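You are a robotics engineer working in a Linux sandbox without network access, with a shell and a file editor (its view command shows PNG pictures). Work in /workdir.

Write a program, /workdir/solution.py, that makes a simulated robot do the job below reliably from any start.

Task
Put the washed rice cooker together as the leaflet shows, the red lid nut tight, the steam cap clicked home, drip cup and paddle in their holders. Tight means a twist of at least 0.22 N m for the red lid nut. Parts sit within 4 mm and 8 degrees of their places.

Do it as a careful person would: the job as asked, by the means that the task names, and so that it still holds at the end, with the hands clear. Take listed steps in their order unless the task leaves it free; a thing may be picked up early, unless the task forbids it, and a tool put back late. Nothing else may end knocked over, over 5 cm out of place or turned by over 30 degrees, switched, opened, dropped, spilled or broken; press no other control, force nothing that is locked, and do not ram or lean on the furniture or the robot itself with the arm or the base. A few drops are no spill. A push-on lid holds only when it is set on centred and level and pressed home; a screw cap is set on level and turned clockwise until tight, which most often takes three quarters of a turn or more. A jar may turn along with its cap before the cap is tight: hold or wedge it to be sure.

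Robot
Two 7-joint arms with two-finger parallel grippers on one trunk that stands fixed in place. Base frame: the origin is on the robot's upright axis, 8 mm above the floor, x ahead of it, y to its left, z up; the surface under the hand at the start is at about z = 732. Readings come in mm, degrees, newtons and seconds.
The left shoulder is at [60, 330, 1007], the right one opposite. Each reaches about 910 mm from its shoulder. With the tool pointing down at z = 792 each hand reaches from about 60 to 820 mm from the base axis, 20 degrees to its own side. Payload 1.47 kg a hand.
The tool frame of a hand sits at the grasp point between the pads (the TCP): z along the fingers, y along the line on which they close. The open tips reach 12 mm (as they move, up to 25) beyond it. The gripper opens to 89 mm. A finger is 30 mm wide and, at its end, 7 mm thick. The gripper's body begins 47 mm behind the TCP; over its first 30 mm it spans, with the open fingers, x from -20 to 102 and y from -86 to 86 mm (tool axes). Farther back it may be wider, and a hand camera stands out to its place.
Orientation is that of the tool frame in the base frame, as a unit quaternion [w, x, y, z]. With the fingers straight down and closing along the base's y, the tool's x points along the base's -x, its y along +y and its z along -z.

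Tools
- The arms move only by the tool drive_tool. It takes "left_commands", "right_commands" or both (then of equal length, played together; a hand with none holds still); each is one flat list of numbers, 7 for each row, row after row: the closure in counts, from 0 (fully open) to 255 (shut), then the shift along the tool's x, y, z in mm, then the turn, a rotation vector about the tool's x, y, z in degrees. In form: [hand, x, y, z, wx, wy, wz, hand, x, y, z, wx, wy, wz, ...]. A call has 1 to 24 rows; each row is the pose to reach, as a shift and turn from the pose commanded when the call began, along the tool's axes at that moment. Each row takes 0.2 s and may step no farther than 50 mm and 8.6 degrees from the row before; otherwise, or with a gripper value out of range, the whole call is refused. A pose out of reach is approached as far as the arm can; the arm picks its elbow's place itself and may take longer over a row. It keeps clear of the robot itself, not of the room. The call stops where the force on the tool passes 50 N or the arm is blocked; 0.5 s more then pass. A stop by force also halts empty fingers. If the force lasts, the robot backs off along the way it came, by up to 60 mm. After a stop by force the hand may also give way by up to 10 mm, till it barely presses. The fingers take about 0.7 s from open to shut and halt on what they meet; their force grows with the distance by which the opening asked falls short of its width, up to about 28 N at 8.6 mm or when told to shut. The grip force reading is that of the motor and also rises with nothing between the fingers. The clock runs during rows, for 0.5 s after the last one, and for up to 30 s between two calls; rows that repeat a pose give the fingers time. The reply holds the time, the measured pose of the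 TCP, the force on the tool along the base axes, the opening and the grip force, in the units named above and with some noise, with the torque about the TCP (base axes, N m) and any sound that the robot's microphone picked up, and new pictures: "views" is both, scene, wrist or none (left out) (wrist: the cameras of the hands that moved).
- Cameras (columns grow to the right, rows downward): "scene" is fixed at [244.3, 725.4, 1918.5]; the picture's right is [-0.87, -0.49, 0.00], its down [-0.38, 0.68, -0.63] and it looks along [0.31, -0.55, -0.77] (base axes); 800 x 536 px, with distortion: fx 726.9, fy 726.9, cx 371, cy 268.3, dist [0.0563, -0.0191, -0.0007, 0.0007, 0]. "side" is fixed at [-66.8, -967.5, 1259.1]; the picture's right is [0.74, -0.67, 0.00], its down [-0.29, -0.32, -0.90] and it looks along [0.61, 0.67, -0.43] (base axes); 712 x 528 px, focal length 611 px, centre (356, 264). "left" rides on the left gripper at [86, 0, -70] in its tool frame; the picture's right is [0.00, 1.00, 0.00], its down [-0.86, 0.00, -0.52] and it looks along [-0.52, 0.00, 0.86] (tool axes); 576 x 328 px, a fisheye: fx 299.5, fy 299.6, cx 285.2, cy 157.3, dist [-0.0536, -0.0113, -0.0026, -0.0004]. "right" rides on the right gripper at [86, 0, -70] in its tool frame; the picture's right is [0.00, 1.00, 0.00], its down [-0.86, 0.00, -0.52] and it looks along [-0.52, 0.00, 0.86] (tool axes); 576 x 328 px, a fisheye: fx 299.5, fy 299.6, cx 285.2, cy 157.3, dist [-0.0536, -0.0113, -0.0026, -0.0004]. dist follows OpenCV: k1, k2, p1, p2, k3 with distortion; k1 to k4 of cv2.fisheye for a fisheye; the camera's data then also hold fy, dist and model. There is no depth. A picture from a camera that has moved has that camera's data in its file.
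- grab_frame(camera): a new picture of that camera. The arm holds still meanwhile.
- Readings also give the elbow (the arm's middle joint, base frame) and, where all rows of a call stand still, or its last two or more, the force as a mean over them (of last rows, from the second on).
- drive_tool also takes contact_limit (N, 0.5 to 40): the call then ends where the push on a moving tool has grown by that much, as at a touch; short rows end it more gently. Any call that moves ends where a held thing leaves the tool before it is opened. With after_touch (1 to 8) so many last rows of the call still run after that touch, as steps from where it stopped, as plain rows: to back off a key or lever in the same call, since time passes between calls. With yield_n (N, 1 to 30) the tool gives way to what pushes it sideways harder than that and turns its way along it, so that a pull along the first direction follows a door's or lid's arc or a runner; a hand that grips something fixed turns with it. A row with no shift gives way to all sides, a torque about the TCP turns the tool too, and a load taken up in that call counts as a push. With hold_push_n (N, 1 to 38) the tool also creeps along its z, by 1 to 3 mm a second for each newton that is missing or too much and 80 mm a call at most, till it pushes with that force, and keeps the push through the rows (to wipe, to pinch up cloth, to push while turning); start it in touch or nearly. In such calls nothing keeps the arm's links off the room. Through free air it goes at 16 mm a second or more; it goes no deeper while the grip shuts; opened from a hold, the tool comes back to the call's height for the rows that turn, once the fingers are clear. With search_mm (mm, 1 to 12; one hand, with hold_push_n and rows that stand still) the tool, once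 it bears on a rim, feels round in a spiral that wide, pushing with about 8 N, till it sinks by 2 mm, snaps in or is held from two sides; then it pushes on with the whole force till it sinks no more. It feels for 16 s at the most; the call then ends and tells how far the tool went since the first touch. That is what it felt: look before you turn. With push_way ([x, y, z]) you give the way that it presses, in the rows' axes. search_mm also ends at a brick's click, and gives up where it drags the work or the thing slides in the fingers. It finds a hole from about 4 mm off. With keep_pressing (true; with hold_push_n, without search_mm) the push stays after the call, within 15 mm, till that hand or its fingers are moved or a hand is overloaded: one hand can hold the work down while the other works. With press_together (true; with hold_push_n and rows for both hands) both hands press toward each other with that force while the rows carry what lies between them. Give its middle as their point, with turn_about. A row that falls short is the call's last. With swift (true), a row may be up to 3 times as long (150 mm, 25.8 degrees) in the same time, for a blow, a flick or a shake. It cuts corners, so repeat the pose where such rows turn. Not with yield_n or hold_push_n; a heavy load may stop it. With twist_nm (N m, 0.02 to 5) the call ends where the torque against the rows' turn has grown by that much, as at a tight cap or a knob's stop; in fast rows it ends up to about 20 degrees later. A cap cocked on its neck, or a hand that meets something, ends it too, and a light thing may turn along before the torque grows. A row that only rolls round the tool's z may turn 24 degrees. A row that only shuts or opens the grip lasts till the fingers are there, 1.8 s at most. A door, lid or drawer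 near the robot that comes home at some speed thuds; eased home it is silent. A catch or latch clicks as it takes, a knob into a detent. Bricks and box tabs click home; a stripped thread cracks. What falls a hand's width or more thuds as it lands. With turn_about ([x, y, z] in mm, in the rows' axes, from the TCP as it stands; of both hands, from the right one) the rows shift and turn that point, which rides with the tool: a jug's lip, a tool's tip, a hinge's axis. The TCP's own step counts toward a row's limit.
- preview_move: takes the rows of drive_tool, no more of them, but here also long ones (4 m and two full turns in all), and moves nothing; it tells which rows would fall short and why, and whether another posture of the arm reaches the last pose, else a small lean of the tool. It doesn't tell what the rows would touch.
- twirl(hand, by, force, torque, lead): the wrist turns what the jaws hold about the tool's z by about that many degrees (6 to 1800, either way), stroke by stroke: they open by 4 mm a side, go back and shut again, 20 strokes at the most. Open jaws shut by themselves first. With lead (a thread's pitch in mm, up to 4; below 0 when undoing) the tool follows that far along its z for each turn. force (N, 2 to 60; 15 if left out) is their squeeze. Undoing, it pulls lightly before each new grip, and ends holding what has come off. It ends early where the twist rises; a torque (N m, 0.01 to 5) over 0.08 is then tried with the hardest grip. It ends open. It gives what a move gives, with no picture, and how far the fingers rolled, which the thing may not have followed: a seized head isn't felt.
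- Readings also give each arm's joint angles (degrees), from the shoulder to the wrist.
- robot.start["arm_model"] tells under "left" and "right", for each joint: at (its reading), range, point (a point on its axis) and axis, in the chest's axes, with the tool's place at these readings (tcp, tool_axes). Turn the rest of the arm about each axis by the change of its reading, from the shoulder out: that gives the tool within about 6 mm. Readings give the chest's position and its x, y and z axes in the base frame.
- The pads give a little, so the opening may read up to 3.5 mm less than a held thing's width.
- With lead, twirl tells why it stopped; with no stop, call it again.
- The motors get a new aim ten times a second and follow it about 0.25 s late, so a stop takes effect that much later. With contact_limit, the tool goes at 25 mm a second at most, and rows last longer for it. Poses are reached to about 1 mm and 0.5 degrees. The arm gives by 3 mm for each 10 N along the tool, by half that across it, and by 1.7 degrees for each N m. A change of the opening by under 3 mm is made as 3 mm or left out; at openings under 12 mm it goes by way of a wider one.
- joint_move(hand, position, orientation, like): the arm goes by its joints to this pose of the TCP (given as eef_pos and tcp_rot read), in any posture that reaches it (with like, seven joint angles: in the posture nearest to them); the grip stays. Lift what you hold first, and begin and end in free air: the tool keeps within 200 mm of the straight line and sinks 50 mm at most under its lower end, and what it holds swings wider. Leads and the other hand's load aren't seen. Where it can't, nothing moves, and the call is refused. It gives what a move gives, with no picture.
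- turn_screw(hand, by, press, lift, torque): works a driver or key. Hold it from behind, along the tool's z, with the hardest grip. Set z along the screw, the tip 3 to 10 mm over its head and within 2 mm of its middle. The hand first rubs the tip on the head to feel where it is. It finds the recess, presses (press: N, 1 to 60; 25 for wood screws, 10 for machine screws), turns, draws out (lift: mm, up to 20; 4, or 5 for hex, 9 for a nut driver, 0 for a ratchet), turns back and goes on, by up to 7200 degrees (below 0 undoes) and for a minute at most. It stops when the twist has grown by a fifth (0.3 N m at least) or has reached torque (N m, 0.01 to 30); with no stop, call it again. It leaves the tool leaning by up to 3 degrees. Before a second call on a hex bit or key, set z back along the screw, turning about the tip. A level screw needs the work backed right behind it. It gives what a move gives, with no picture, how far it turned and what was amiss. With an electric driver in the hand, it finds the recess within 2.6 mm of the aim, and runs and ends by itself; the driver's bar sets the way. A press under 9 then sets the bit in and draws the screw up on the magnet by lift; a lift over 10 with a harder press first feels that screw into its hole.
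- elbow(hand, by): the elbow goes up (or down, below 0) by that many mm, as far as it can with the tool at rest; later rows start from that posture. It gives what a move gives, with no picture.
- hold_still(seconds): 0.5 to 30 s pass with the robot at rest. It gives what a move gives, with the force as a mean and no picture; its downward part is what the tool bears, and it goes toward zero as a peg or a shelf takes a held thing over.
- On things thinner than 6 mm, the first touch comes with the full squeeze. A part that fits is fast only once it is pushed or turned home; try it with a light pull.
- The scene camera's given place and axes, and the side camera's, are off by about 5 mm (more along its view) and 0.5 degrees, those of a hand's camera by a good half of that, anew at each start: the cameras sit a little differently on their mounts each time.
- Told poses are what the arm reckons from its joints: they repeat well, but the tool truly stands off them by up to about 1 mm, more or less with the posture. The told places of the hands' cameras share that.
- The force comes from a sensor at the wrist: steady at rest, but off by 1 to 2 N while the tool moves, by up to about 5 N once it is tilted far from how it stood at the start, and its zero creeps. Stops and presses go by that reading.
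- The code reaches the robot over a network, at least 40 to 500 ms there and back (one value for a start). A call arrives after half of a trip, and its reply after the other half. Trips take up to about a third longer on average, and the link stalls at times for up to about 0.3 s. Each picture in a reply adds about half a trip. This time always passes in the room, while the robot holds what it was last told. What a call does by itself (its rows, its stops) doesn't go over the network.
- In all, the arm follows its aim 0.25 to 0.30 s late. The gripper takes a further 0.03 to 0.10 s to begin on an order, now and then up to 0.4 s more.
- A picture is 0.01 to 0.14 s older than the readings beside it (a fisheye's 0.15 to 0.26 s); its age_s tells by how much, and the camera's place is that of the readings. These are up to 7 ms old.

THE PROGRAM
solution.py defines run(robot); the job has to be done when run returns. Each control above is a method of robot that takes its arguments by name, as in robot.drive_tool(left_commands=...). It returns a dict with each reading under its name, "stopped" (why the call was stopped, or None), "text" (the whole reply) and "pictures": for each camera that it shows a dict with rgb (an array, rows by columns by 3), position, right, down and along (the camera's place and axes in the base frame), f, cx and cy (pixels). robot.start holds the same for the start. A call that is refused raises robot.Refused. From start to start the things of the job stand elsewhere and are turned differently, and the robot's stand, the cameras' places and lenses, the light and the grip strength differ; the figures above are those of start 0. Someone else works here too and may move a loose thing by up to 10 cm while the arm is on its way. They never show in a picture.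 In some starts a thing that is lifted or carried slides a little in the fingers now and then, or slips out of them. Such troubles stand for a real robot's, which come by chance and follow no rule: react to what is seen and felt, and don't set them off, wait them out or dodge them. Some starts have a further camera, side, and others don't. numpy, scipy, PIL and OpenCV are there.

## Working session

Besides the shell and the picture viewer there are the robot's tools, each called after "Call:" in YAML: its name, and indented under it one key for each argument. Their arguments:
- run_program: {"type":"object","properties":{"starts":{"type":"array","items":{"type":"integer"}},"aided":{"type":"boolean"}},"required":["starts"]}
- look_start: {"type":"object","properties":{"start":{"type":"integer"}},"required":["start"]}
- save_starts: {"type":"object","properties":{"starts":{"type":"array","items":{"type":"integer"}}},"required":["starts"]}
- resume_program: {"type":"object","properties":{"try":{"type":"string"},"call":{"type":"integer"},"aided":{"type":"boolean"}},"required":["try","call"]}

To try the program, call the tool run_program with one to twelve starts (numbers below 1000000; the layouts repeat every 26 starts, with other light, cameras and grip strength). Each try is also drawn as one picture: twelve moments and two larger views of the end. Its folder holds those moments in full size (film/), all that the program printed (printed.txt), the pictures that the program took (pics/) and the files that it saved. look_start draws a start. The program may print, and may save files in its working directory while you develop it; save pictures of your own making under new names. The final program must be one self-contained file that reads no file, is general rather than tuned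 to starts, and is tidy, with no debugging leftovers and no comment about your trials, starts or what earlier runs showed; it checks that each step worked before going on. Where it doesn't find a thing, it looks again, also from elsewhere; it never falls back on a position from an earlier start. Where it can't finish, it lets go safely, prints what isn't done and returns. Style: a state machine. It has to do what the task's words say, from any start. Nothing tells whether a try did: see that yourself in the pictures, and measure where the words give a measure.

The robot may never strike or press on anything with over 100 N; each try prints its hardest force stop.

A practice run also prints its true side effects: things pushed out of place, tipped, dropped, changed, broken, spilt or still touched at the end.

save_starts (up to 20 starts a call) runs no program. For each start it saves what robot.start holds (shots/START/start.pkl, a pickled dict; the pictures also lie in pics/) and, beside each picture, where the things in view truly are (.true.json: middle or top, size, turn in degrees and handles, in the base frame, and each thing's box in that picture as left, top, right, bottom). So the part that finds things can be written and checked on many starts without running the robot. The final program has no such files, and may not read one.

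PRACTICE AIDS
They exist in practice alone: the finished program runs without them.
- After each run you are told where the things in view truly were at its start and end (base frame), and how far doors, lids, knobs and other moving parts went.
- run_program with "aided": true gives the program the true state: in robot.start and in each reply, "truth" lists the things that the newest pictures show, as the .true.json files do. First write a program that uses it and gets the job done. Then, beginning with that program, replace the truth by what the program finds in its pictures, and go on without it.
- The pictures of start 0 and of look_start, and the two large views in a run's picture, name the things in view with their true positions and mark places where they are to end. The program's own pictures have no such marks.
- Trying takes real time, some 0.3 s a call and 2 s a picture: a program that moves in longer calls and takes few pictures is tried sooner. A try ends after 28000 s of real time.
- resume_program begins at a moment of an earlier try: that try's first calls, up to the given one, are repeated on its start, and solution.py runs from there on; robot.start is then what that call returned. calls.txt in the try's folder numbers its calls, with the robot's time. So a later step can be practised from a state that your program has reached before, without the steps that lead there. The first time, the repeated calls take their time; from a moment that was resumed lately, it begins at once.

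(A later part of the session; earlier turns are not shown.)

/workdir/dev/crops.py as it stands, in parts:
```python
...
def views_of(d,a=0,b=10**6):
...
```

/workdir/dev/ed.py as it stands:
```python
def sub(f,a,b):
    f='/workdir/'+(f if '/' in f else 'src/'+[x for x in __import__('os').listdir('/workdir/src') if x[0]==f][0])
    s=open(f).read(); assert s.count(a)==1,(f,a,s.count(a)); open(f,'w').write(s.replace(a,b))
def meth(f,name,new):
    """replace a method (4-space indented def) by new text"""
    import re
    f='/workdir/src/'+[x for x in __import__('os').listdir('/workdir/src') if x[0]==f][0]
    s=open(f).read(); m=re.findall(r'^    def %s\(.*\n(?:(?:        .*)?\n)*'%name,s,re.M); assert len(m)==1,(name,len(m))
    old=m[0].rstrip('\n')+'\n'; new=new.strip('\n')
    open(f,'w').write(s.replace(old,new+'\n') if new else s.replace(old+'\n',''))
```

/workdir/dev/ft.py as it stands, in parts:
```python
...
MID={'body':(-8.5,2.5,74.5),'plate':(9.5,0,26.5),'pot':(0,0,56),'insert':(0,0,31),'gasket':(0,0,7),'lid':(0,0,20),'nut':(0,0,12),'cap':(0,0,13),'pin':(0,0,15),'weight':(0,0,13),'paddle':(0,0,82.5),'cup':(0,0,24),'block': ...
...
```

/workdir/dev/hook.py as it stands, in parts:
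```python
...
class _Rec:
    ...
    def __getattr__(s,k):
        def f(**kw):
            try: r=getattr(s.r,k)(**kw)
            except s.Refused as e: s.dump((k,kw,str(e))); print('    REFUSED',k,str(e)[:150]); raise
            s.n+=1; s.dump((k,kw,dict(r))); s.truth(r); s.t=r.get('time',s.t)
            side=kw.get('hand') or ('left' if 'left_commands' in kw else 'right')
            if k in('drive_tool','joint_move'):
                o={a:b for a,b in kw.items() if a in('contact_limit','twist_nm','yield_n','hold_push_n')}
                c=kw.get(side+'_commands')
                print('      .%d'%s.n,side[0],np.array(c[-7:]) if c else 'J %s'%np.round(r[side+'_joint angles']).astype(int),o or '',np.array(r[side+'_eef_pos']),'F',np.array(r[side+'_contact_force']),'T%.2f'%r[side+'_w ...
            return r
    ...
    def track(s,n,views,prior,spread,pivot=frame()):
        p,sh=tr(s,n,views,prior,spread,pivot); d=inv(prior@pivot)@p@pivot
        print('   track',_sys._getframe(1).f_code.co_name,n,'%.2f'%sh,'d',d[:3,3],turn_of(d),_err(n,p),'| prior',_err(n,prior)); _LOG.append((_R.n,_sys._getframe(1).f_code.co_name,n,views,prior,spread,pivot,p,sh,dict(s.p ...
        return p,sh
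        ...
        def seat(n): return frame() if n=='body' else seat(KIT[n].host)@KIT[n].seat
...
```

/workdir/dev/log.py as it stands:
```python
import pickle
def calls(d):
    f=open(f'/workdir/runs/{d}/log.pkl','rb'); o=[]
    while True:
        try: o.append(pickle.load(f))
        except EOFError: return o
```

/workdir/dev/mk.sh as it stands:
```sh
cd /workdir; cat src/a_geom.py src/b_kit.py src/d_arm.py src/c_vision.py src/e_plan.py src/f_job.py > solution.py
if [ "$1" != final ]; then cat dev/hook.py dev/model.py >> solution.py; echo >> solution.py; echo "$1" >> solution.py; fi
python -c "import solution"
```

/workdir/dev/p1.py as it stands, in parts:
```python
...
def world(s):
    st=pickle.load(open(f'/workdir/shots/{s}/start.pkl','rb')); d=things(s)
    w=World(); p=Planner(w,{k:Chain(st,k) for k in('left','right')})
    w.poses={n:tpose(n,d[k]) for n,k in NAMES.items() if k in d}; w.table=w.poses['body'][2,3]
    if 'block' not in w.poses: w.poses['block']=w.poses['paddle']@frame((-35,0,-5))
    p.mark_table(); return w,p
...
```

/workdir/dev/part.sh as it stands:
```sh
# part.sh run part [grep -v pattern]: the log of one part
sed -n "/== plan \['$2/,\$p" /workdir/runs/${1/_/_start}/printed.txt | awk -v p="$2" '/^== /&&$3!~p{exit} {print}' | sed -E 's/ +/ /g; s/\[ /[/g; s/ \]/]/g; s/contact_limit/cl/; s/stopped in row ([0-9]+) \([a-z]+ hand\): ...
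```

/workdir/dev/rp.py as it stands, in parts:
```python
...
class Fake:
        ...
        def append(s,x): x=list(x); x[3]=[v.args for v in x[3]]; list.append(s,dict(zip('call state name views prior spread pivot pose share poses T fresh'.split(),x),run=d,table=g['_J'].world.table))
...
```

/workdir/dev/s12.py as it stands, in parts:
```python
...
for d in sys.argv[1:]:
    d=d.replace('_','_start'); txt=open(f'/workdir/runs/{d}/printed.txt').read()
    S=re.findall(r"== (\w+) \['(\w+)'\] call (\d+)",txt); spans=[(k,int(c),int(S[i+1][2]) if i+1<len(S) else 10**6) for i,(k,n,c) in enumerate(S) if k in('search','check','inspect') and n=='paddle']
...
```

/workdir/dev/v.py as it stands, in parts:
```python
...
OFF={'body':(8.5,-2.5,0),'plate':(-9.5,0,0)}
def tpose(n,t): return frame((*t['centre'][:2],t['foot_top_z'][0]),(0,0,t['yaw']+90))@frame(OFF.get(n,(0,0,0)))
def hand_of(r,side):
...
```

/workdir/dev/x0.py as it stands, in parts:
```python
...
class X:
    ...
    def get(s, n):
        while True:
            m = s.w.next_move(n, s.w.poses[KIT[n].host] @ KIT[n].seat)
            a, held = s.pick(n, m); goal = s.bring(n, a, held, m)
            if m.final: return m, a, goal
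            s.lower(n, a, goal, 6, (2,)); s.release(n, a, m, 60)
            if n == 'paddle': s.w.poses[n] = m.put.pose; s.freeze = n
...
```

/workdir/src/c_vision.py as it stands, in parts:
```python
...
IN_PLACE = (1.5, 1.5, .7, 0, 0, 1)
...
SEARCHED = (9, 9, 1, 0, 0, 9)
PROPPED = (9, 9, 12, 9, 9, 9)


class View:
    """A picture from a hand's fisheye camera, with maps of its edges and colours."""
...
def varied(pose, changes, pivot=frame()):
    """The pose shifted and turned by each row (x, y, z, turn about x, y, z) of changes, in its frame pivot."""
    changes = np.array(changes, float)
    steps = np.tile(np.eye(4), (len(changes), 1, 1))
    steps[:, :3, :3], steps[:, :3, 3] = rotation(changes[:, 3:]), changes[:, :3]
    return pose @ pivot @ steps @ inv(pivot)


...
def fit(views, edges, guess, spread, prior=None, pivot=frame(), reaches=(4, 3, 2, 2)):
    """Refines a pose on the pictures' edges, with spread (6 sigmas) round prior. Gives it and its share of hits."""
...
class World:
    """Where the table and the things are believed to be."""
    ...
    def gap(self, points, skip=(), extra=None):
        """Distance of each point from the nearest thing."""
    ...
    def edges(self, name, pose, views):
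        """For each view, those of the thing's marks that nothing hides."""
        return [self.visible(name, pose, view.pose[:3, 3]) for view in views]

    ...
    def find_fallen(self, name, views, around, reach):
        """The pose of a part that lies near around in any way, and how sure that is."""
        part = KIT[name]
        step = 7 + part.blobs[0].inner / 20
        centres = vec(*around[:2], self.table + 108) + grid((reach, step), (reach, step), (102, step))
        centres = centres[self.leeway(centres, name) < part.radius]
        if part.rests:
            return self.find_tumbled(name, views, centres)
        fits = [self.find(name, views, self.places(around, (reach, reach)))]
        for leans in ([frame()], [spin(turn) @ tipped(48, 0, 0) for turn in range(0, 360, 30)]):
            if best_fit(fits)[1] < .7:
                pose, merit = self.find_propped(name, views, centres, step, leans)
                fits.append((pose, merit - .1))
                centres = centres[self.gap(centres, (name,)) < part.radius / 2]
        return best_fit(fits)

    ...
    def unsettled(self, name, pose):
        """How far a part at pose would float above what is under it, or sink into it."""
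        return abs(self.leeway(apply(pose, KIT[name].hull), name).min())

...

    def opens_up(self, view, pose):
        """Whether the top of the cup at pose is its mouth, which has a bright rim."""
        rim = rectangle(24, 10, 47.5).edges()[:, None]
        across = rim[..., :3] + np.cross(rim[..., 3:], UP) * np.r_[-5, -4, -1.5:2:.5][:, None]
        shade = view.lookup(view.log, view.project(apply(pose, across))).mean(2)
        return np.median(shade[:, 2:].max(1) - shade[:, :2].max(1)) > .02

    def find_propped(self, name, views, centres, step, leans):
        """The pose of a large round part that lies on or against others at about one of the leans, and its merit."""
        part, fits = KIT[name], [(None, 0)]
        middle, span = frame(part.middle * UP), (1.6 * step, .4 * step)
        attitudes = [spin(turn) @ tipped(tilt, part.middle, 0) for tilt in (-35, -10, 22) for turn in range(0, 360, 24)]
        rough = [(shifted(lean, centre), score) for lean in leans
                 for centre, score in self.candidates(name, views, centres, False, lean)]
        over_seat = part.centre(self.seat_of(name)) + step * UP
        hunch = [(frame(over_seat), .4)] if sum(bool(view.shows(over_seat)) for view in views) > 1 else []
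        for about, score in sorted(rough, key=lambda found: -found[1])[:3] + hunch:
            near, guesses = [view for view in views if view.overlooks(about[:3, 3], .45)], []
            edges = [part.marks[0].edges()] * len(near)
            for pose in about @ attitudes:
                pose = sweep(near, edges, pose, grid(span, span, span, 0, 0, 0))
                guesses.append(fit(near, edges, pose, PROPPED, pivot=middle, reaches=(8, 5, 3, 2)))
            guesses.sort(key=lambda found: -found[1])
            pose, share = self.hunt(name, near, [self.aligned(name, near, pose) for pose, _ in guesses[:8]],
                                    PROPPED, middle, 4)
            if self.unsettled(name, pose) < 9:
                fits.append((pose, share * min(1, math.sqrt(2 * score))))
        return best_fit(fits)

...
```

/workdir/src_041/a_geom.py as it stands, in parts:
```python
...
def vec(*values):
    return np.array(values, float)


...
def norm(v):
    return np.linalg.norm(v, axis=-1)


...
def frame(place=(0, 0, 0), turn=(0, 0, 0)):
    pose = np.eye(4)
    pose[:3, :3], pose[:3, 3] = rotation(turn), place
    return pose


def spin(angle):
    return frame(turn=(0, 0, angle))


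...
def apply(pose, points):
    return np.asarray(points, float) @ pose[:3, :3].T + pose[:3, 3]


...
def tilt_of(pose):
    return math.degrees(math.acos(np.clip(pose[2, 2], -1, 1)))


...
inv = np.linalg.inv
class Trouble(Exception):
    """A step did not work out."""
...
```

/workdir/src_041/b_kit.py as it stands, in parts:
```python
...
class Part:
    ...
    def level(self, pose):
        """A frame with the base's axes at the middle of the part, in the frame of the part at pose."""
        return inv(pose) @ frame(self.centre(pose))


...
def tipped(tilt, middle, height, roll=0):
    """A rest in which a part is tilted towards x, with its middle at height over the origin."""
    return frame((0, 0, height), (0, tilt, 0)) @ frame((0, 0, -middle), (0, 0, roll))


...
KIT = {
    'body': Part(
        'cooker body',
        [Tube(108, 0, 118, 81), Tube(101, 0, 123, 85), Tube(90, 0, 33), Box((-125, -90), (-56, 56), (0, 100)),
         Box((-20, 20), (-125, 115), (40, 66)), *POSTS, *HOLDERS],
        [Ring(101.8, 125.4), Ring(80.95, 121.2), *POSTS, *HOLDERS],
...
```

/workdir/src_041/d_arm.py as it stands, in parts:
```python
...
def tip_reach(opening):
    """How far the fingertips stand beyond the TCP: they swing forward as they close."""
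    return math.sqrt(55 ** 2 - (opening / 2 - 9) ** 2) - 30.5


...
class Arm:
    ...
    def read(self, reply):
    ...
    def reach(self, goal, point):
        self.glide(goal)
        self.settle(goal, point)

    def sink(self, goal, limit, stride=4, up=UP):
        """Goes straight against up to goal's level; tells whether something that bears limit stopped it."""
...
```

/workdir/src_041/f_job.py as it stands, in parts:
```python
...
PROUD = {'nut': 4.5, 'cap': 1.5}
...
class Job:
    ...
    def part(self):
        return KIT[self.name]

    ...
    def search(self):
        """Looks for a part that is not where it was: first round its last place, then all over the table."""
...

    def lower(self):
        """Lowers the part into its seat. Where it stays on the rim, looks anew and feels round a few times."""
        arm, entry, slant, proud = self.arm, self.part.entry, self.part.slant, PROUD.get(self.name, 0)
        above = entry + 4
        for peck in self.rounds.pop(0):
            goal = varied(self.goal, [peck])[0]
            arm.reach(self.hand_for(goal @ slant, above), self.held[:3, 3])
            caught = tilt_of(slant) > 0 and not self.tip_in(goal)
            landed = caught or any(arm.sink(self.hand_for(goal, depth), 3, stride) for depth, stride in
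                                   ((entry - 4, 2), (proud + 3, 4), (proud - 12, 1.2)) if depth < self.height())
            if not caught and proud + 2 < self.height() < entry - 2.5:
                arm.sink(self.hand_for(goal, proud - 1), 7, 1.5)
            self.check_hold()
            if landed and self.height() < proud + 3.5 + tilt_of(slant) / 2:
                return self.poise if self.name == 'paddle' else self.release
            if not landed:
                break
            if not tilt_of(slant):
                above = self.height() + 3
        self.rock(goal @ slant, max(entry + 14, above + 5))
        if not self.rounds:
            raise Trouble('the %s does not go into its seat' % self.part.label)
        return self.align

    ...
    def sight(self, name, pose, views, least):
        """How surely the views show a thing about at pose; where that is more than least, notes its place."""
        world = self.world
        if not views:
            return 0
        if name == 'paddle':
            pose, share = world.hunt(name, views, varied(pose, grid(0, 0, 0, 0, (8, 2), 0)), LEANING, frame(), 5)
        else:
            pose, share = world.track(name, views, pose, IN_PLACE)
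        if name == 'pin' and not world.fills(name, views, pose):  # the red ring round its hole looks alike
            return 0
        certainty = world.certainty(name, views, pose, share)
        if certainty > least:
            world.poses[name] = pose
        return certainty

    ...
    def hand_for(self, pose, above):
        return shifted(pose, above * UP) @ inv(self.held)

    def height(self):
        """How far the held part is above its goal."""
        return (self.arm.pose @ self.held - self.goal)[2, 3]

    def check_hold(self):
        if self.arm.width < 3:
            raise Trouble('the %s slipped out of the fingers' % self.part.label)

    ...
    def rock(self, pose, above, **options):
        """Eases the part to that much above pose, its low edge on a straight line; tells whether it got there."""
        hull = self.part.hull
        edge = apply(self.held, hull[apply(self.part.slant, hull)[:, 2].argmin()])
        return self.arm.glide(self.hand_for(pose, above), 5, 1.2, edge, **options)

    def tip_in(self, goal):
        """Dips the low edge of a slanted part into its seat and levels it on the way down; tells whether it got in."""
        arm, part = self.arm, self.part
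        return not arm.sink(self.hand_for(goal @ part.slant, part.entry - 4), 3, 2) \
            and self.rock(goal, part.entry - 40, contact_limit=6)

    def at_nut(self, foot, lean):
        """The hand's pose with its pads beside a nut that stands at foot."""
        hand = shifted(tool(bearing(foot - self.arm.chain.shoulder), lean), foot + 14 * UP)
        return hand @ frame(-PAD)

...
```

```bash
cd /workdir; bash dev/part.sh 032_54 gasket NOTHING 200 | awk '/== align/{n++} n==1' | cut -c1-190 | head -22; cd dev; python - <<'E'
from log import calls
import numpy as np
np.set_printoptions(precision=1,suppress=True,linewidth=200)
C=[x for x in calls('043_start74') if not isinstance(x[2],str)]
for i in (139,140,141):
    k,kw,r=C[i]; print(i,len(kw['right_commands'])//7,r['text'][:900].replace('\n',' | ') if i==140 else (r['time'],r['stopped'],r['right_joint angles']))
E
grep -l "passed its limit" ../runs/*/printed.txt | cut -d/ -f3 | tr '\n' ' '
```

```text
== align ['gasket'] call 109 t 210
 track see_held gasket 0.88 d [0 -0.9 0.4] [-0.1 0 -0.] err [0.6 1.3 0.3] yaw 0.0 tilt 0.1/0 | prior err [1. 0.5 0.6] yaw 0.0 tilt 0.0/0
 track sight body 0.91 d [0.1 0.4 0.] [0 0. 0.] err [0.4 0.3 -0.3] yaw -0.2 tilt 0.0/0 | prior err [0.2 0 -0.3] yaw -0.2 tilt 0.0/0
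 track sight pot 0.89 d [0.2 0.4 -0.] [0 0 -0.] err [0.4 0.8 0.4] yaw 0.4 tilt 0.0/0 | prior err [0.1 0.4 0.4] yaw 0.4 tilt 0.0/0
== lower ['gasket'] call 111 t 211
 .112 r [255. 0.3 0.6 25.5 0.1 0 -0.2] [640.7 -93.6 901.1] F [-0.1 -0.6 -0.4] T0.00 w 20.0 
 .113 r [255. -0.1 -0.7 0.6 0 0. -0.] [639.7 -92.2 900.4] F [0 -0.3 -0.7] T0.00 w 20.0 
 .114 r [255. 0.1 0.5 0 0. 0 -0.] [640.1 -93.3 900.] F [-0.1 -0.2 -0.9] T0.00 w 20.0 
 .115 r [255. 0.1 -0.2 -0.2 0 0 -0.] [640.1 -93.2 900.1] F [-0.1 -0.5 -0.9] T0.00 w 20.0 
 .116 r [255. 0 0 7.6 0 0. -0.] {'cl': 3} [640.5 -92.9 892.2] F [-0.1 -0.2 -0.9] T0.01 w 20.0 
 .117 r [255. 0 0 0.7 0 0. -0.] {'cl': 3} [640.6 -92.9 892.5] F [-0.2 -0.1 -0.9] T0.00 w 20.0 
 .118 r [255. 0 0 16. 0 0. -0.] {'cl': 3} [640.5 -92.8 892.2] F [-0.3 -0.1 -1.1] T-0.01 w 20.0 TOUCH2
 .119 r [255. 0 0 13.7 0 0. -0.] {'cl': 7} [640.3 -92.6 887.8] F [-0.3 -0.2 0.2] T0.00 w 20.0 TOUCH8
 .120 r [255. 0 0. 9.3 0 0. 0.] {'cl': 7} [639.2 -90.5 885.6] F [-0.6 -0.6 2.2] T0.01 w 20.0 stopped in row 4 (right hand): the force on the tool passed its limit 
 .121 r [255. 0.1 0 7.1 0 0 -0.] {'cl': 7} [638.9 -90.8 885.5] F [0.3 -0.3 0.7] T-0.02 w 20.0 TOUCH5
== release ['gasket'] call 121 t 227
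 .122 r [160. 0 0 0 0 0 0.] [638. -91.5 885.7] F [0.2 -0.1 -0.4] T0.00 w 33.2 
 .123 r [160. 0.1 -0.3 -48. 0 0 0.] [638.7 -90.8 933.5] F [-0.4 0.2 -0.4] T0.00 w 33.2 
== check ['gasket'] call 123 t 230
 track sight body 0.85 d [0.5 -0.1 0.1] [0 0 0.] err [-0.2 0.2 -0.2] yaw -0.1 tilt 0.0/0 | prior err [-0.6 0.3 -0.3] yaw -0.2 tilt 0.0/0
 track sight gasket 0.87 d [-1.1 1.8 -0.1] [0 0 -0.] err [0.3 1. 0.3] yaw 0.0 tilt 0.0/0 | prior err [2. -0.2 0.4] yaw 0.0 tilt 0.0/0
== advance ['gasket'] call 125 t 231
139 1 (251.3, None, [5.9, 23.3, 20.9, 104.9, -22.6, 34.5, 13.6])
140 13 time: 253.2 | left_eef_pos: [402.9, 460.6, 1080.2] | left_tcp_rot: [-0.031, 0.97, 0.171, 0.173] | left_contact_force: [1.6, 0.5, 1.8] | left_wrist_torque: [-0.07, 0.14, 0.01] | left_width: 25.6 | left_grasp_force: 0.1 | left_joint angles: [-20.3, -39.0, -0.6, 138.7, -0.1, 60.0, -0.7] | left_elbow: [-74.8, 281.0, 1267.9] | right_eef_pos: [630.2, -45.8, 946.5] | right_tcp_rot: [-0.042, 0.939, 0.253, 0.228] | right_contact_force: [-9.6, 28.5, 23.0] | right_wrist_torque: [-2.42, -0.17, -1.01] | right_width: 49.6 | right_grasp_force: 12.2 | right_joint angles: [1.5, 18.3, 26.8, 109.3, -17.3, 28.2, 8.4] | right_elbow: [196.1, -303.3, 1270.0] | right joints allow a turn about the tool's z of: [210.0, -210.0] | chest position: [2.6, 0.7, 1007.0] | chest axes: [[1.0, 0.0005, -0.0029], [-0.0005, 1.0, -0.0007], [0.0029, 0.0007, 1.0]] | stopped in row 6 (right hand): the force on the tool changed by as much as was asked; the commanded pos
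141 7 (253.9, 'stopped in row 1 (right hand): the force on the tool passed its limit at 146 N (the readings are from after the stop); the commanded pose is now the measured one', [5.0, 23.1, 21.5, 106.1, -21.6, 32.5, 13.0])
022_start1 030_start47 032_start54 043_start74 
```

```bash
cd /workdir; grep -B3 "passed its limit" runs/022_start1/printed.txt runs/030_start47/printed.txt | sed -E 's/ +/ /g' | cut -c20-200 | head -9; for r in 022_start1 030_start47; do awk '/^== /{s=$0} /passed its limit/{print s; exit}' runs/$r/printed.txt; done; cd dev; python - <<'E'
from log import calls
C=[x for x in calls('043_start74') if not isinstance(x[2],str)]
print(C[140][2]['text'][860:1500]); print([ (i,C[i][2]['left_width'],C[i][2]['left_contact_force']) for i in (139,140,141,142)])
E
cd ..; for r in 041_71 041_73 041_76 041_78; do bash dev/part.sh $r gasket NOTHING 200 | awk '/== lower/{n=1} /== release/{n=0} n==1' | grep "cl" | sed -E 's/\[255\. [^ ]+ [^ ]+ ([^ ]+)[^]]*\]/\1/' | cut -c1-120; echo; done
```

```text
nted.txt- .1393 l [255. -21.8 1. -9.9 0.2 3.1 -0.1] [ 697.5 -124. 961.2] F [ 0.6 -0.4 -0.6] T-0.01 w 36.7 
nted.txt- .1394 l [ 255. -191.6 -204.9 2.6 13.3 -1.3 -24.6] [726.7 140.3 870.1] F [ 0.8 -0.7 -0.3] T0.03 w 36.7 
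nted.txt- .1395 l [ 255. -202.3 -199.9 0.8 10.4 -3.2 -27.5] [623.7 387.7 795.3] F [ 2.3 0.1 21.9] T-0.08 w 36.7 
nted.txt: .1396 l [255. -15.3 0.4 36.9 -0. -0. 0. ] [634.9 387.5 795.8] F [ 0. -1.4 2.7] T0.08 w 36.7 stopped in row 4 (left hand): the force on the tool passed its limit a
nted.txt:Trouble: the left arm was stopped on its way: stopped in row 4 (left hand): the force on the tool passed its limit at 56 N (the readings are from after the stop); the comma

inted.txt-== carry ['gasket'] call 120 t 207 cpu 23
inted.txt- .121 r [255. -0.1 0.1 -40. -0.3 0.7 0.8] [ 670.4 -191.1 970.3] F [-2.8 -2.5 -1.9] T0.23 w 15.6 
inted.txt- .122 r [255. 53.4 255.3 44.6 0.4 -0.6 -17.5] [ 579.9 -435.6 931.1] F [ 0.1 -0.1 -0.3] T0.00 w 8.1 
== carry ['cap'] call 1391 t 1738 cpu 36
== carry ['gasket'] call 120 t 207 cpu 23
 as much as was asked; the commanded pose now lies on the row's line, as far along as the tool got
[(139, 25.6, [0.3, -0.2, -0.2]), (140, 25.6, [1.6, 0.5, 1.8]), (141, 25.6, [0.1, -0.3, -0.3]), (142, 25.6, [0.2, -0.3, -0.3])]
 .114 r 8.6 {'cl': 3} [671.3 -160.3 910.6] F [0.2 -0.3 -1.] T0.01 w 18.9 
 .115 r 0.2 {'cl': 3} [671.4 -160.3 911.] F [0.3 -0.5 -1.1] T0.00 w 18.9 
 .116 r 15.5 {'cl': 3} [671.6 -160. 907.] F [0.4 -0.2 0.6] T0.02 w 18.9 TOUCH6
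 .117 r 11.5 {'cl': 3} [671.6 -159.7 906.4] F [0.4 -0.1 0.1] T0.03 w 18.9 TOUCH4

 .129 r 7.6 {'cl': 3} [646.3 -81.8 891.1] F [-0.1 0.2 0.5] T0.00 w 20.0 
 .130 r 1.5 {'cl': 3} [646.4 -81.9 890.8] F [-0.4 -0.1 1.6] T-0.02 w 20.0 
 .131 r 16.2 {'cl': 3} [646.3 -81.9 889.3] F [-0.3 -0.2 -0.1] T-0.02 w 20.0 TOUCH3
 .132 r 14.7 {'cl': 3} [646.2 -82. 887.1] F [0.2 0.1 0.2] T-0.02 w 20.0 TOUCH6
 .133 r 12.5 {'cl': 3} [646.2 -82. 887.1] F [0.2 0.2 0.4] T0.00 w 20.0 TOUCH4

 .99 r 7.7 {'cl': 3} [648.1 -72.1 901.8] F [0.6 0.2 -0.5] T0.01 w 19.9 
 .100 r 1. {'cl': 3} [648. -72. 901.6] F [0.4 0.5 -0.3] T0.02 w 19.9 
 .101 r 15.8 {'cl': 3} [647.9 -71.5 900.3] F [0.3 0.2 -0.4] T0.01 w 19.9 TOUCH4
 .102 r 14.5 {'cl': 3} [648. -71.3 897.6] F [0 0.2 0.2] T0.02 w 19.9 TOUCH4
 .103 r 11.8 {'cl': 3} [648.1 -71.3 897.5] F [0.2 0.1 0.8] T0.01 w 19.9 TOUCH3

 .120 r 9.1 {'cl': 3} [645.5 -123.3 890.5] F [-0.3 0.4 -0.2] T0.00 w 19.1 
 .121 r 15.1 {'cl': 3} [645.8 -123. 886.] F [-0.1 0.8 1.6] T0.03 w 19.1 TOUCH8
 .122 r 10.6 {'cl': 3} [645.9 -123. 885.9] F [0.1 0.6 1.3] T0.05 w 19.1 TOUCH4
```

```bash
cd /workdir/dev; cat > g1.py <<'E'
from v import *
from log import calls
import re,glob
for d in sys.argv[1:]:
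    d=d.replace('_','_start'); txt=open(f'/workdir/runs/{d}/printed.txt').read()
    S={k:int(c) for k,n,c in re.findall(r"== (\w+) \['(gasket)'\] call (\d+)",txt)}
    C=[x for x in calls(d) if not isinstance(x[2],str)]; tab=[t for t in C[0][2]['truth'] if 'body' in t['name']][0]['foot_top_z'][0]
    side='right' if 'right_commands' in C[S['lower']+1][1] else 'left'
    g=[C[i][2] for i in range(S['grasp']+1,S['carry']+1) if C[i][1][side+'_commands'][0]==255][0]; zg=g[side+'_eef_pos'][2]-tab
    r0=C[S['lower']+1][2]; o=[]
    for i in range(S['lower']+2,S['release']+1):
        k,kw,r=C[i]
        if 'contact_limit' in kw: o.append('h%.1f%s F%.1f T%.2f'%(r[side+'_eef_pos'][2]-tab-zg-123,'*'*bool(r['stopped']),r[side+'_contact_force'][2]-r0[side+'_contact_force'][2],norm((vec(*r[side+'_wrist_torque'])-r0[side+'_wrist_torque'])[:2])))
    print(d[-2:],'tip %.1f'%(zg-tip_reach(19)),'w',g[side+'_width'],' | '.join(o)); del C
E
python g1.py 041_{71,72,73,74,75,76,77,78,79,80,81,82} 032_54
```

```text
71 tip 7.2 w 19.5 h5.9 F0.0 T0.02 | h6.3 F-0.1 T0.01 | h2.3* F1.6 T0.23 | h1.7* F1.1 T0.09
72 tip 7.1 w 19.6 h4.5 F-0.4 T0.04 | h3.5 F-0.2 T0.04 | h0.0* F0.8 T0.15 | h0.0* F0.8 T0.17
73 tip 7.6 w 20.0 h4.0 F1.1 T0.10 | h3.7 F2.2 T0.16 | h2.2* F0.5 T0.06 | h0.0* F0.8 T0.09 | h0.0* F1.0 T0.07
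74 tip 6.6 w 19.5 h5.0 F0.0 T0.04 | h4.0 F0.2 T0.07 | h0.3* F1.0 T0.09 | h0.3* F1.0 T0.09
75 tip 7.1 w 20.0 h4.8 F0.2 T0.03 | h3.6 F0.1 T0.03 | h0.6* F1.3 T0.18 | h0.5* F1.2 T0.21
76 tip 6.1 w 19.9 h4.2 F-0.2 T0.08 | h4.0 F0.0 T0.02 | h2.7* F-0.1 T0.06 | h0.0* F0.5 T0.05 | h-0.1* F1.1 T0.09
77 tip 7.1 w 20.0 h4.4 F-0.1 T0.02 | h2.8 F-0.1 T0.03 | h-0.2* F0.7 T0.09 | h-0.2* F0.8 T0.11
78 tip 6.2 w 19.1 h4.8 F0.0 T0.09 | h0.3* F1.8 T0.17 | h0.2* F1.5 T0.11
79 tip 7.7 w 19.6 h2.9 F-0.5 T0.11 | h0.4* F1.3 T0.28 | h0.1* F2.2 T0.17
80 tip 6.1 w 20.0 h3.4 F-0.2 T0.01 | h0.1* F0.5 T0.04 | h0.0* F0.6 T0.09
81 tip 7.1 w 20.1 h4.7 F-0.2 T0.04 | h4.2 F0.0 T0.06 | h0.2* F1.4 T0.28 | h0.2* F2.0 T0.37
82 tip 6.7 w 19.2 h5.5 F-0.1 T0.01 | h4.0 F-0.1 T0.04 | h0.0* F0.7 T0.04 | h0.0* F1.2 T0.08
54 tip 5.3 w 20.0 h4.4 F-0.5 T0.06 | h4.7 F-0.5 T0.08 | h4.4* F-0.7 T0.07 | h0.0* F0.6 T0.09 | h-2.2* F2.6 T0.04 | h-2.3* F1.1 T0.02
```

```bash
cd /workdir/dev; cat > g2.py <<'E'
from ft import *
from log import calls
for d in sys.argv[1:]:
    d=d.replace('_','_start'); txt=open(f'/workdir/runs/{d}/printed.txt').read(); o=[]
    S=[(n,int(c)) for k,n,c in re.findall(r"== (check|inspect) \['(gasket|plate|lid|pot)'\] call (\d+)",txt) if k=='check']
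    if '043_start87' in d: S.insert(1,('gasket',int(re.search(r"== search \['gasket'\] call (\d+)",txt)[1])))
    V=views_of(d,0,S[-1][1]+5)
    for n,c in S:
        v=[x for x in V if int(x.name)>c][0]; w=World(); w.table=v.T['body']['foot_top_z'][0]
        for m,t in v.T.items(): w.poses[m]=frame((*t['centre'][:2],t['foot_top_z'][0]),(0,0,t['yaw']+90))@frame(-vec(*MID[m])*(1,1,0))
        p,s=w.track(n,[v],w.poses[n],IN_PLACE); q,s2=fit([v],w.edges(n,p,[v]),p,(2,2,3,3,3,1),pivot=KIT[n].level(p))
        o.append('%s %.2f>%.2f t%.1f/%d'%(n[:2],s,s2,tilt_of(q),v.T[n]['tilt']))
    print(d[-2:],' | '.join(o)); del V
E
python g2.py 043_87 041_{71,72,73,74,75,76,77,78,79,80,81,82}
```

```text
87 po 0.92>0.93 t0.2/0 | ga 0.63>0.85 t2.6/3 | pl 0.49>0.87 t2.3/3 | li 0.63>0.95 t1.8/2
71 po 0.88>0.87 t0.1/0 | ga 0.85>0.85 t0.3/0 | pl 0.74>0.79 t0.3/0 | li 0.93>0.93 t0.2/0
72 po 0.92>0.95 t0.3/0 | ga 0.84>0.84 t0.4/0 | pl 0.81>0.86 t0.4/0 | li 0.97>0.98 t0.2/0
73 po 0.94>0.90 t0.3/0 | ga 0.81>0.85 t1.0/0 | pl 0.79>0.80 t0.3/0 | li 0.93>0.95 t0.2/0
74 po 0.94>0.94 t0.3/0 | ga 0.89>0.87 t0.1/0 | pl 0.83>0.90 t0.3/0 | li 0.95>0.95 t0.2/0
75 po 0.88>0.89 t0.5/0 | ga 0.87>0.87 t0.5/0 | pl 0.77>0.76 t0.3/0 | li 0.95>0.95 t0.3/0
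76 po 0.88>0.95 t0.3/0 | ga 0.86>0.83 t0.1/0 | pl 0.88>0.85 t0.1/0 | li 0.95>0.95 t0.2/0
77 po 0.89>0.94 t0.4/0 | ga 0.86>0.85 t0.3/0 | pl 0.84>0.83 t0.3/0 | li 0.90>0.90 t0.2/0
78 po 0.96>0.97 t0.4/0 | ga 0.88>0.88 t0.1/0 | pl 0.78>0.79 t0.0/0 | li 0.97>0.97 t0.1/0
79 po 0.94>0.95 t0.1/0 | ga 0.84>0.87 t0.4/0 | pl 0.83>0.87 t0.3/0 | li 0.95>0.94 t0.2/0
80 po 0.96>0.95 t0.4/0 | ga 0.81>0.82 t0.5/0 | pl 0.77>0.77 t0.6/0 | li 0.95>0.95 t0.1/0
81 po 0.95>0.98 t0.4/0 | ga 0.87>0.88 t0.2/0 | pl 0.85>0.87 t0.2/0 | li 0.95>0.96 t0.3/0
82 po 0.93>0.95 t0.3/0 | ga 0.88>0.89 t0.1/0 | pl 0.76>0.75 t0.2/0 | li 0.93>0.95 t0.3/0
```

```bash
cd /workdir/dev; cat > e_.py <<'E'
from ed import *
sub('c','''PROPPED = (9, 9, 12, 9, 9, 9)
''','''PROPPED = (9, 9, 12, 9, 9, 9)
COCKED = (2, 2, 3, 3, 3, 1)
STEEP = [spin(turn) @ tipped(tilt, 0, 0) for tilt in (48, 72) for turn in range(0, 360, 20)]
''')
sub('c','''([frame()], [spin(turn) @ tipped(48, 0, 0) for turn in range(0, 360, 30)])''','''([frame()], STEEP)''')
sub('c','''    def opens_up(self''','''    def is_cocked(self, name, views, pose, share):
        """Whether a wide part with this share of hits fits clearly better when it is allowed to tilt."""
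        tilted, better = fit(views, self.edges(name, pose, views), pose, COCKED, pivot=KIT[name].level(pose))
        return tilt_of(tilted) > 1.4 and better > share + .1

    def opens_up(self''')
sub('f','''            return 0
        certainty = world.certainty(name, views, pose, share)
''','''            return 0
        if name == self.name and not self.part.rests and world.is_cocked(name, views, pose, share):
            return 0
        certainty = world.certainty(name, views, pose, share)
''')
meth('f','lower','''
    def lower(self):
        """Lowers the part into its seat. Where it stays on the rim, looks anew and feels round a few times."""
        arm, entry, slant, proud = self.arm, self.part.entry, self.part.slant, PROUD.get(self.name, 0)
        above = entry + 4
        for peck in self.rounds.pop(0):
            goal = varied(self.goal, [peck])[0]
            arm.reach(self.hand_for(goal @ slant, above), self.held[:3, 3])
            landed = (tilt_of(slant) > 0 and not self.tip_in(goal)) or self.slide_in(goal)
            self.check_hold()
            if landed and self.height() < proud + self.tips_clear() + 3.5 + tilt_of(slant) / 2:
                return self.poise if self.name == 'paddle' else self.release
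            if not landed:
                break
            if not tilt_of(slant):
                above = self.height() + 3
        self.rock(goal @ slant, max(entry + 14, above + 5))
        if not self.rounds:
            raise Trouble('the %s does not go into its seat' % self.part.label)
        return self.align
''')
sub('f','''    def at_nut(self''','''    def slide_in(self, goal):
        """Feels the part straight down towards goal; tells whether it got as far as it can go."""
        arm, entry, proud = self.arm, self.part.entry, PROUD.get(self.name, 0)
        if self.tips_clear():
            arm.sink(self.hand_for(goal, self.tips_clear() + 1.5), 3, 1.5)
            return True
        landed = any(arm.sink(self.hand_for(goal, depth), 3, stride) for depth, stride in
                     ((entry - 4, 2), (proud + 3, 4), (proud - 12, 1.2)) if depth < self.height())
        if proud + 2 < self.height() < entry - 2.5:
            arm.sink(self.hand_for(goal, proud - 1), 7, 1.5)
        return landed

    def tips_clear(self):
        """How high the gasket has to stay for the fingertips under its flange to keep off the pot's rim."""
        tips = apply(inv(self.held), [(x, 0, tip_reach(self.arm.width)) for x in (-15, 15)])
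        return max(self.part.entry - tips[:, 2].min(), 2) if self.name == 'gasket' else 0

    def at_nut(self''')
E
python e_.py; grep -h "== search" ../runs/043_start8[56]/printed.txt | cut -c1-32 | tr '\n' ' '; grep -B2 "== plan \['gasket" ../runs/043_start85/printed.txt | grep find | head -4 | cut -c1-100
```

```text
== search ['gasket'] call 100 t  == search ['gasket'] call 142 t  == search ['gasket'] call 197 t  == search ['gasket'] call 216 t  == search ['gasket'] call 235 t  == search ['gasket'] call 245 t  == search ['gasket'] call 264 t  == search ['gasket'] call 105 t  == search ['plate'] call 174 t 3    find gasket 0.49 err [-2.1 29.  66.8] yaw 0.0 tilt 35.7/75 propped
   find gasket 0.44 err [-0.4 13.1 32.7] yaw 0.0 tilt 69.1/75 propped
   find gasket 0.87 err [ -99.5 -337.2  -74.2] yaw 0.0 tilt 2.6/75 propped
   find gasket 0.75 err [ -99.3 -337.8  -74.2] yaw 0.0 tilt 2.1/75 propped
```

```bash
cd /workdir/dev; cat > e_.py <<'E'
from ed import *
sub('c','''            if self.unsettled(name, pose) < 9:
''','''            if self.unsettled(name, pose) < 9 and self.gap(apply(pose, [part.hull.mean(0)]), (name,))[0] > 0:
''')
E
python e_.py; (timeout 560 python ft2.py 043_85:100:gasket 043_85:142:gasket 043_85:197:gasket 043_85:216:gasket 042_74:246:gasket > /tmp/f1.txt 2>&1 &); timeout 560 python ft2.py 043_86:174:plate 043_86:190:plate 043_86:200:plate 042_83:200:plate 042_83:135:gasket > /tmp/f2.txt 2>&1; sleep 30; cat /tmp/f[12].txt | cut -c1-140; python pics.py 043_85:104 043_85:107 043_85:112 043_86:178 043_86:182 043_86:186 2>&1 | tail -2; cat pics.py | head -20
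```

```text
043_85:100:gasket m0.31 ('e122', 't7/75', 'hov7') 23s 
043_85:142:gasket m0.79 ('e2', 't73/75', 'hov0') 15s right seat 1.3
043_85:197:gasket m0.14 ('e215', 't44/75', 'hov4') 14s 
043_85:216:gasket m0.18 ('e213', 't4/75', 'hov3') 14s 
042_74:246:gasket m0.79 ('e2', 't47/48', 'hov5') 22s right seat 1.0
043_86:174:plate m0.43 ('e160', 't1/73', 'hov2') 25s 
043_86:190:plate m0.78 ('e15', 't71/73', 'hov1') 24s right seat 5.5
043_86:200:plate m0.46 ('e178', 't2/73', 'hov2') 23s 
042_83:200:plate m0.72 ('e2', 't2/3', 'hov3') 9s right seat 1.2
042_83:135:gasket m0.65 ('e2', 't5/6', 'hov0') 22s right seat 0.7
"""python pics.py run:call ... : the wrist pictures at or after these calls"""
from v import *
from log import calls
tiles=[]; Cs={}
for a in sys.argv[1:]:
    d,c=a.split(':'); d=d.replace('_','_start'); C=Cs.get(d) or calls(d); Cs={d:C}
    C=[x for x in C if not isinstance(x[2],str)]
    i=next(i for i in range(int(c),len(C)) if C[i][0]=='grab_frame'); im=list(C[i][2]['pictures'].values())[0]['rgb']
    im=cv2.resize((255*(im/255.)**.8).astype(np.uint8),(576,328)); cv2.putText(im,'%s %d'%(d,i),(3,14),0,.5,(255,0,255)); tiles.append(im)
tile(tiles,min(3,len(tiles)) if len(tiles)!=4 else 2)
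```

```bash
cd /workdir; bash dev/mk.sh "_SEED=5; _ONLY=ORDER[:5]; _DROP=dict(gasket='slip',plate='slip')"
```

```text
(no output)
```

Call:
run_program:
  starts: [74,85,86,87]
  aided: true

```text
start 74: the program ran to its end; ended at 388 s after 228 calls; force stops 0; side effects: none; picture: runs/044_start74/film.png
truly, at the start (base frame, mm): rice cooker body middle [664.0, -145.0, 823.0], turned -94.0 degrees; inner pot middle [865.0, 158.0, 804.0], turned -104.0 degrees; steaming insert middle [657.0, 91.0, 779.0], turned -98.0 degrees; grey sealing gasket middle [573.0, -397.0, 755.0], turned -95.0 degrees; steel pressure plate middle [842.0, -428.0, 775.0], turned -94.0 degrees; cream lid shell middle [571.0, -631.0, 768.0], turned -118.0 degrees; pressure weight middle [667.0, 220.0, 761.0], turned -69.0 degrees; red float pin middle [626.0, 384.0, 768.0], turned -111.0 degrees; drip cup middle [795.0, -585.0, 772.0], turned -99.0 degrees; rice paddle middle [686.0, 334.0, 836.0], turned -111.0 degrees; red lid nut middle [533.0, 208.0, 760.0], turned -87.0 degrees; black steam cap middle [615.0, 340.0, 771.0], turned -111.0 degrees
truly, at the end (base frame, mm): rice cooker body middle [664.0, -145.0, 823.0], turned -94.0 degrees; inner pot middle [675.0, -148.0, 839.0], turned -94.0 degrees; steaming insert middle [674.0, -148.0, 818.0], turned -116.0 degrees; grey sealing gasket middle [674.0, -148.0, 878.0], turned -29.0 degrees; steel pressure plate middle [683.0, -148.0, 906.0], turned -94.0 degrees; cream lid shell middle [674.0, -147.0, 908.0], turned -94.0 degrees; pressure weight middle [667.0, 220.0, 761.0], turned -69.0 degrees; red float pin middle [626.0, 384.0, 768.0], turned -111.0 degrees; drip cup middle [795.0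, -585.0, 772.0], turned -99.0 degrees; rice paddle middle [686.0, 334.0, 836.0], turned -111.0 degrees; red lid nut middle [533.0, 208.0, 760.0], turned -87.0 degrees; black steam cap middle [615.0, 340.0, 771.0], turned -111.0 degrees; draining block middle [655.0, 346.0, 769.0], turned -111.0 degrees

start 85: the program ran to its end; ended at 681 s after 321 calls; force stops 0; side effects: none; picture: runs/044_start85/film.png
truly, at the start (base frame, mm): rice cooker body middle [645.0, -172.0, 817.0], turned -94.0 degrees; inner pot middle [867.0, 114.0, 798.0], turned -84.0 degrees; steaming insert middle [650.0, 65.0, 773.0], turned -97.0 degrees; grey sealing gasket middle [569.0, -431.0, 749.0], turned -99.0 degrees; steel pressure plate middle [794.0, -452.0, 769.0], turned -100.0 degrees; cream lid shell middle [540.0, -635.0, 762.0], turned -97.0 degrees; pressure weight middle [687.0, 187.0, 755.0], turned -84.0 degrees; red float pin middle [603.0, 322.0, 762.0], turned -79.0 degrees; drip cup middle [678.0, -625.0, 766.0], turned -74.0 degrees; rice paddle middle [680.0, 312.0, 830.0], turned -79.0 degrees; red lid nut middle [521.0, 90.0, 754.0], turned -131.0 degrees; black steam cap middle [617.0, 279.0, 765.0], turned -79.0 degrees; draining block middle [647.0, 306.0, 763.0], turned -79.0 degrees
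truly, at the end (base frame, mm): rice cooker body middle [662.0, -144.0, 817.0], turned -87.0 degrees; inner pot middle [671.0, -149.0, 833.0], turned -86.0 degrees; steaming insert middle [671.0, -155.0, 812.0], turned -111.0 degrees; grey sealing gasket middle [671.0, -148.0, 872.0], turned 64.0 degrees; steel pressure plate middle [680.0, -146.0, 900.0], turned -86.0 degrees; cream lid shell middle [670.0, -146.0, 902.0], turned -86.0 degrees; pressure weight middle [687.0, 187.0, 755.0], turned -84.0 degrees; red float pin middle [603.0, 322.0, 762.0], turned -79.0 degrees; drip cup middle [678.0, -625.0, 766.0], turned -74.0 degrees; rice paddle middle [680.0, 312.0, 830.0], turned -79.0 degrees; red lid nut middle [521.0, 90.0, 754.0], turned -131.0 degrees; black steam cap middle [617.0, 279.0, 765.0], turned -79.0 degrees; draining block middle [647.0, 306.0, 763.0], turned -79.0 degrees

start 86: the program ran to its end; ended at 1554 s after 551 calls; force stops 0; side effects: none; picture: runs/044_start86/film.png
truly, at the start (base frame, mm): rice cooker body middle [674.0, -181.0, 813.0], turned -99.0 degrees; inner pot middle [882.0, 106.0, 795.0], turned -86.0 degrees; steaming insert middle [633.0, 65.0, 770.0], turned -108.0 degrees; grey sealing gasket middle [579.0, -421.0, 746.0], turned -104.0 degrees; steel pressure plate middle [787.0, -467.0, 765.0], turned -95.0 degrees; cream lid shell middle [601.0, -660.0, 759.0], turned -81.0 degrees; pressure weight middle [749.0, 206.0, 752.0], turned -98.0 degrees; red float pin middle [567.0, 340.0, 759.0], turned -99.0 degrees; drip cup middle [772.0, -629.0, 763.0], turned -70.0 degrees; rice paddle middle [636.0, 303.0, 826.0], turned -99.0 degrees; red lid nut middle [628.0, 194.0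, 751.0], turned -70.0 degrees; black steam cap middle [565.0, 294.0, 762.0], turned -99.0 degrees
truly, at the end (base frame, mm): rice cooker body middle [674.0, -181.0, 813.0], turned -99.0 degrees; inner pot middle [682.0, -182.0, 830.0], turned -99.0 degrees; steaming insert middle [682.0, -185.0, 809.0], turned -117.0 degrees; grey sealing gasket middle [681.0, -182.0, 869.0], turned 49.0 degrees; steel pressure plate middle [761.0, -310.0, 823.0], turned -121.0 degrees; cream lid shell middle [601.0, -660.0, 759.0], turned -81.0 degrees; pressure weight middle [749.0, 206.0, 752.0], turned -98.0 degrees; red float pin middle [567.0, 340.0, 759.0], turned -99.0 degrees; drip cup middle [772.0, -629.0, 763.0], turned -70.0 degrees; rice paddle middle [636.0, 303.0, 826.0], turned -99.0 degrees; red lid nut middle [628.0, 194.0, 751.0], turned -70.0 degrees; black steam cap middle [565.0, 294.0, 762.0], turned -99.0 degrees; draining block middle [603.0, 309.0, 760.0], turned -99.0 degrees

start 87: the program ran to its end; ended at 365 s after 224 calls; force stops 0; side effects: none; picture: runs/044_start87/film.png
truly, at the start (base frame, mm): rice cooker body middle [655.0, 2.0, 822.0], turned -81.0 degrees; inner pot middle [830.0, 288.0, 804.0], turned -85.0 degrees; steaming insert middle [613.0, 243.0, 779.0], turned -93.0 degrees; grey sealing gasket middle [618.0, -267.0, 755.0], turned -88.0 degrees; steel pressure plate middle [822.0, -257.0, 774.0], turned -85.0 degrees; cream lid shell middle [652.0, -493.0, 768.0], turned -56.0 degrees; pressure weight middle [467.0, 221.0, 761.0], turned -104.0 degrees; red float pin middle [549.0, 529.0, 768.0], turned -87.0 degrees; drip cup middle [870.0, -419.0, 772.0], turned -99.0 degrees;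 rice paddle middle [624.0, 508.0, 835.0], turned -87.0 degrees; red lid nut middle [450.0, 307.0, 759.0], turned -95.0 degrees; black steam cap middle [557.0, 484.0, 770.0], turned -87.0 degrees
truly, at the end (base frame, mm): rice cooker body middle [655.0, 2.0, 822.0], turned -81.0 degrees; inner pot middle [664.0, 1.0, 839.0], turned -81.0 degrees; steaming insert middle [665.0, 1.0, 818.0], turned -113.0 degrees; grey sealing gasket middle [663.0, 1.0, 878.0], turned -40.0 degrees; steel pressure plate middle [673.0, 3.0, 905.0], turned -81.0 degrees; cream lid shell middle [664.0, 1.0, 908.0], turned -81.0 degrees; pressure weight middle [467.0, 221.0, 761.0], turned -104.0 degrees; red float pin middle [549.0, 529.0, 768.0], turned -87.0 degrees; drip cup middle [870.0, -419.0, 772.0], turned -99.0 degrees; rice paddle middle [624.0, 508.0, 835.0], turned -87.0 degrees; red lid nut middle [450.0, 307.0, 759.0], turned -95.0 degrees; black steam cap middle [557.0, 484.0, 770.0], turned -87.0 degrees; draining block middle [590.0, 506.0, 769.0], turned -87.0 degrees
```

```bash
cd /workdir; python dev/rep.py 044 | sed 's/Trouble: //g; s/ nut [0-9.]*\/.*//' | cut -c1-1200; grep -h INJECT runs/044*/printed.txt | tr -d '\n'
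```

```text
044_start74 |pot l40 |insert r15 |gasket r0 <<the sealing gasket slipped out of the fingers>> RECOVER SEARCH r0 |insert |plate r30 <<the pressure plate slipped out of the fingers>> RECOVER SEARCH r15 |lid r-15 | END [] t387
044_start85 |pot l40 (alig body 0.56 e3.3) |insert r15 |gasket r0 <<the sealing gasket slipped out of the fingers>> RECOVER SEARCH r15 <<the right arm was stopped on its way: stopped in row 10 (right hand): the force on the tool changed b>> RECOVER PUT_ASIDE SEARCH r15 |insert (insp insert 0.42 e8.9) |plate r15 <<the pressure plate slipped out of the fingers>> RECOVER SEARCH r15 |lid r-15 | END [] t680 pot 3.0/0 insert 9.0/0
044_start86 |pot l40 (alig pot 0.38 e13.0) |insert r8 |gasket r0 <<the sealing gasket slipped out of the fingers>> RECOVER SEARCH r15 |insert r8 RECENTRE |plate r15 <<the pressure plate slipped out of the fingers>> RECOVER SEARCH r15 (appr plate 0.70 e118.5) <<the fingers did not close on the pressure plate>> RECOVER SEARCH r15 (appr plate 0.53 e121.7) <<the fingers did not close on the pressure plate>> RECOVER SEARCH r0 (appr plate 0.47 e119.7) <<the fingers did not close on the pressure plate>> RECOVER SEARCH r15 (appr plate 0.39 e118.4) <<the pressure plate is not where it was>> RECOVER SEARCH <<Not found: pressure plate>> <<Not done: pressure plate, lid shell>> END ['plate'] t1554 gasket 3.0/0 plate 159.7/72 lid 502.0/0
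044_start87 |pot l30 |insert l15 |gasket r0 <<the sealing gasket slipped out of the fingers>> RECOVER SEARCH r15 |insert |plate r30 <<the pressure plate slipped out of the fingers>> RECOVER SEARCH r15 |lid r-15 | END [] t365
   INJECT at 0.28   INJECT at 0.93   INJECT at 0.45   INJECT at 0.21   INJECT at 0.25   INJECT at 0.70   INJECT at 0.97   INJECT at 0.15
```

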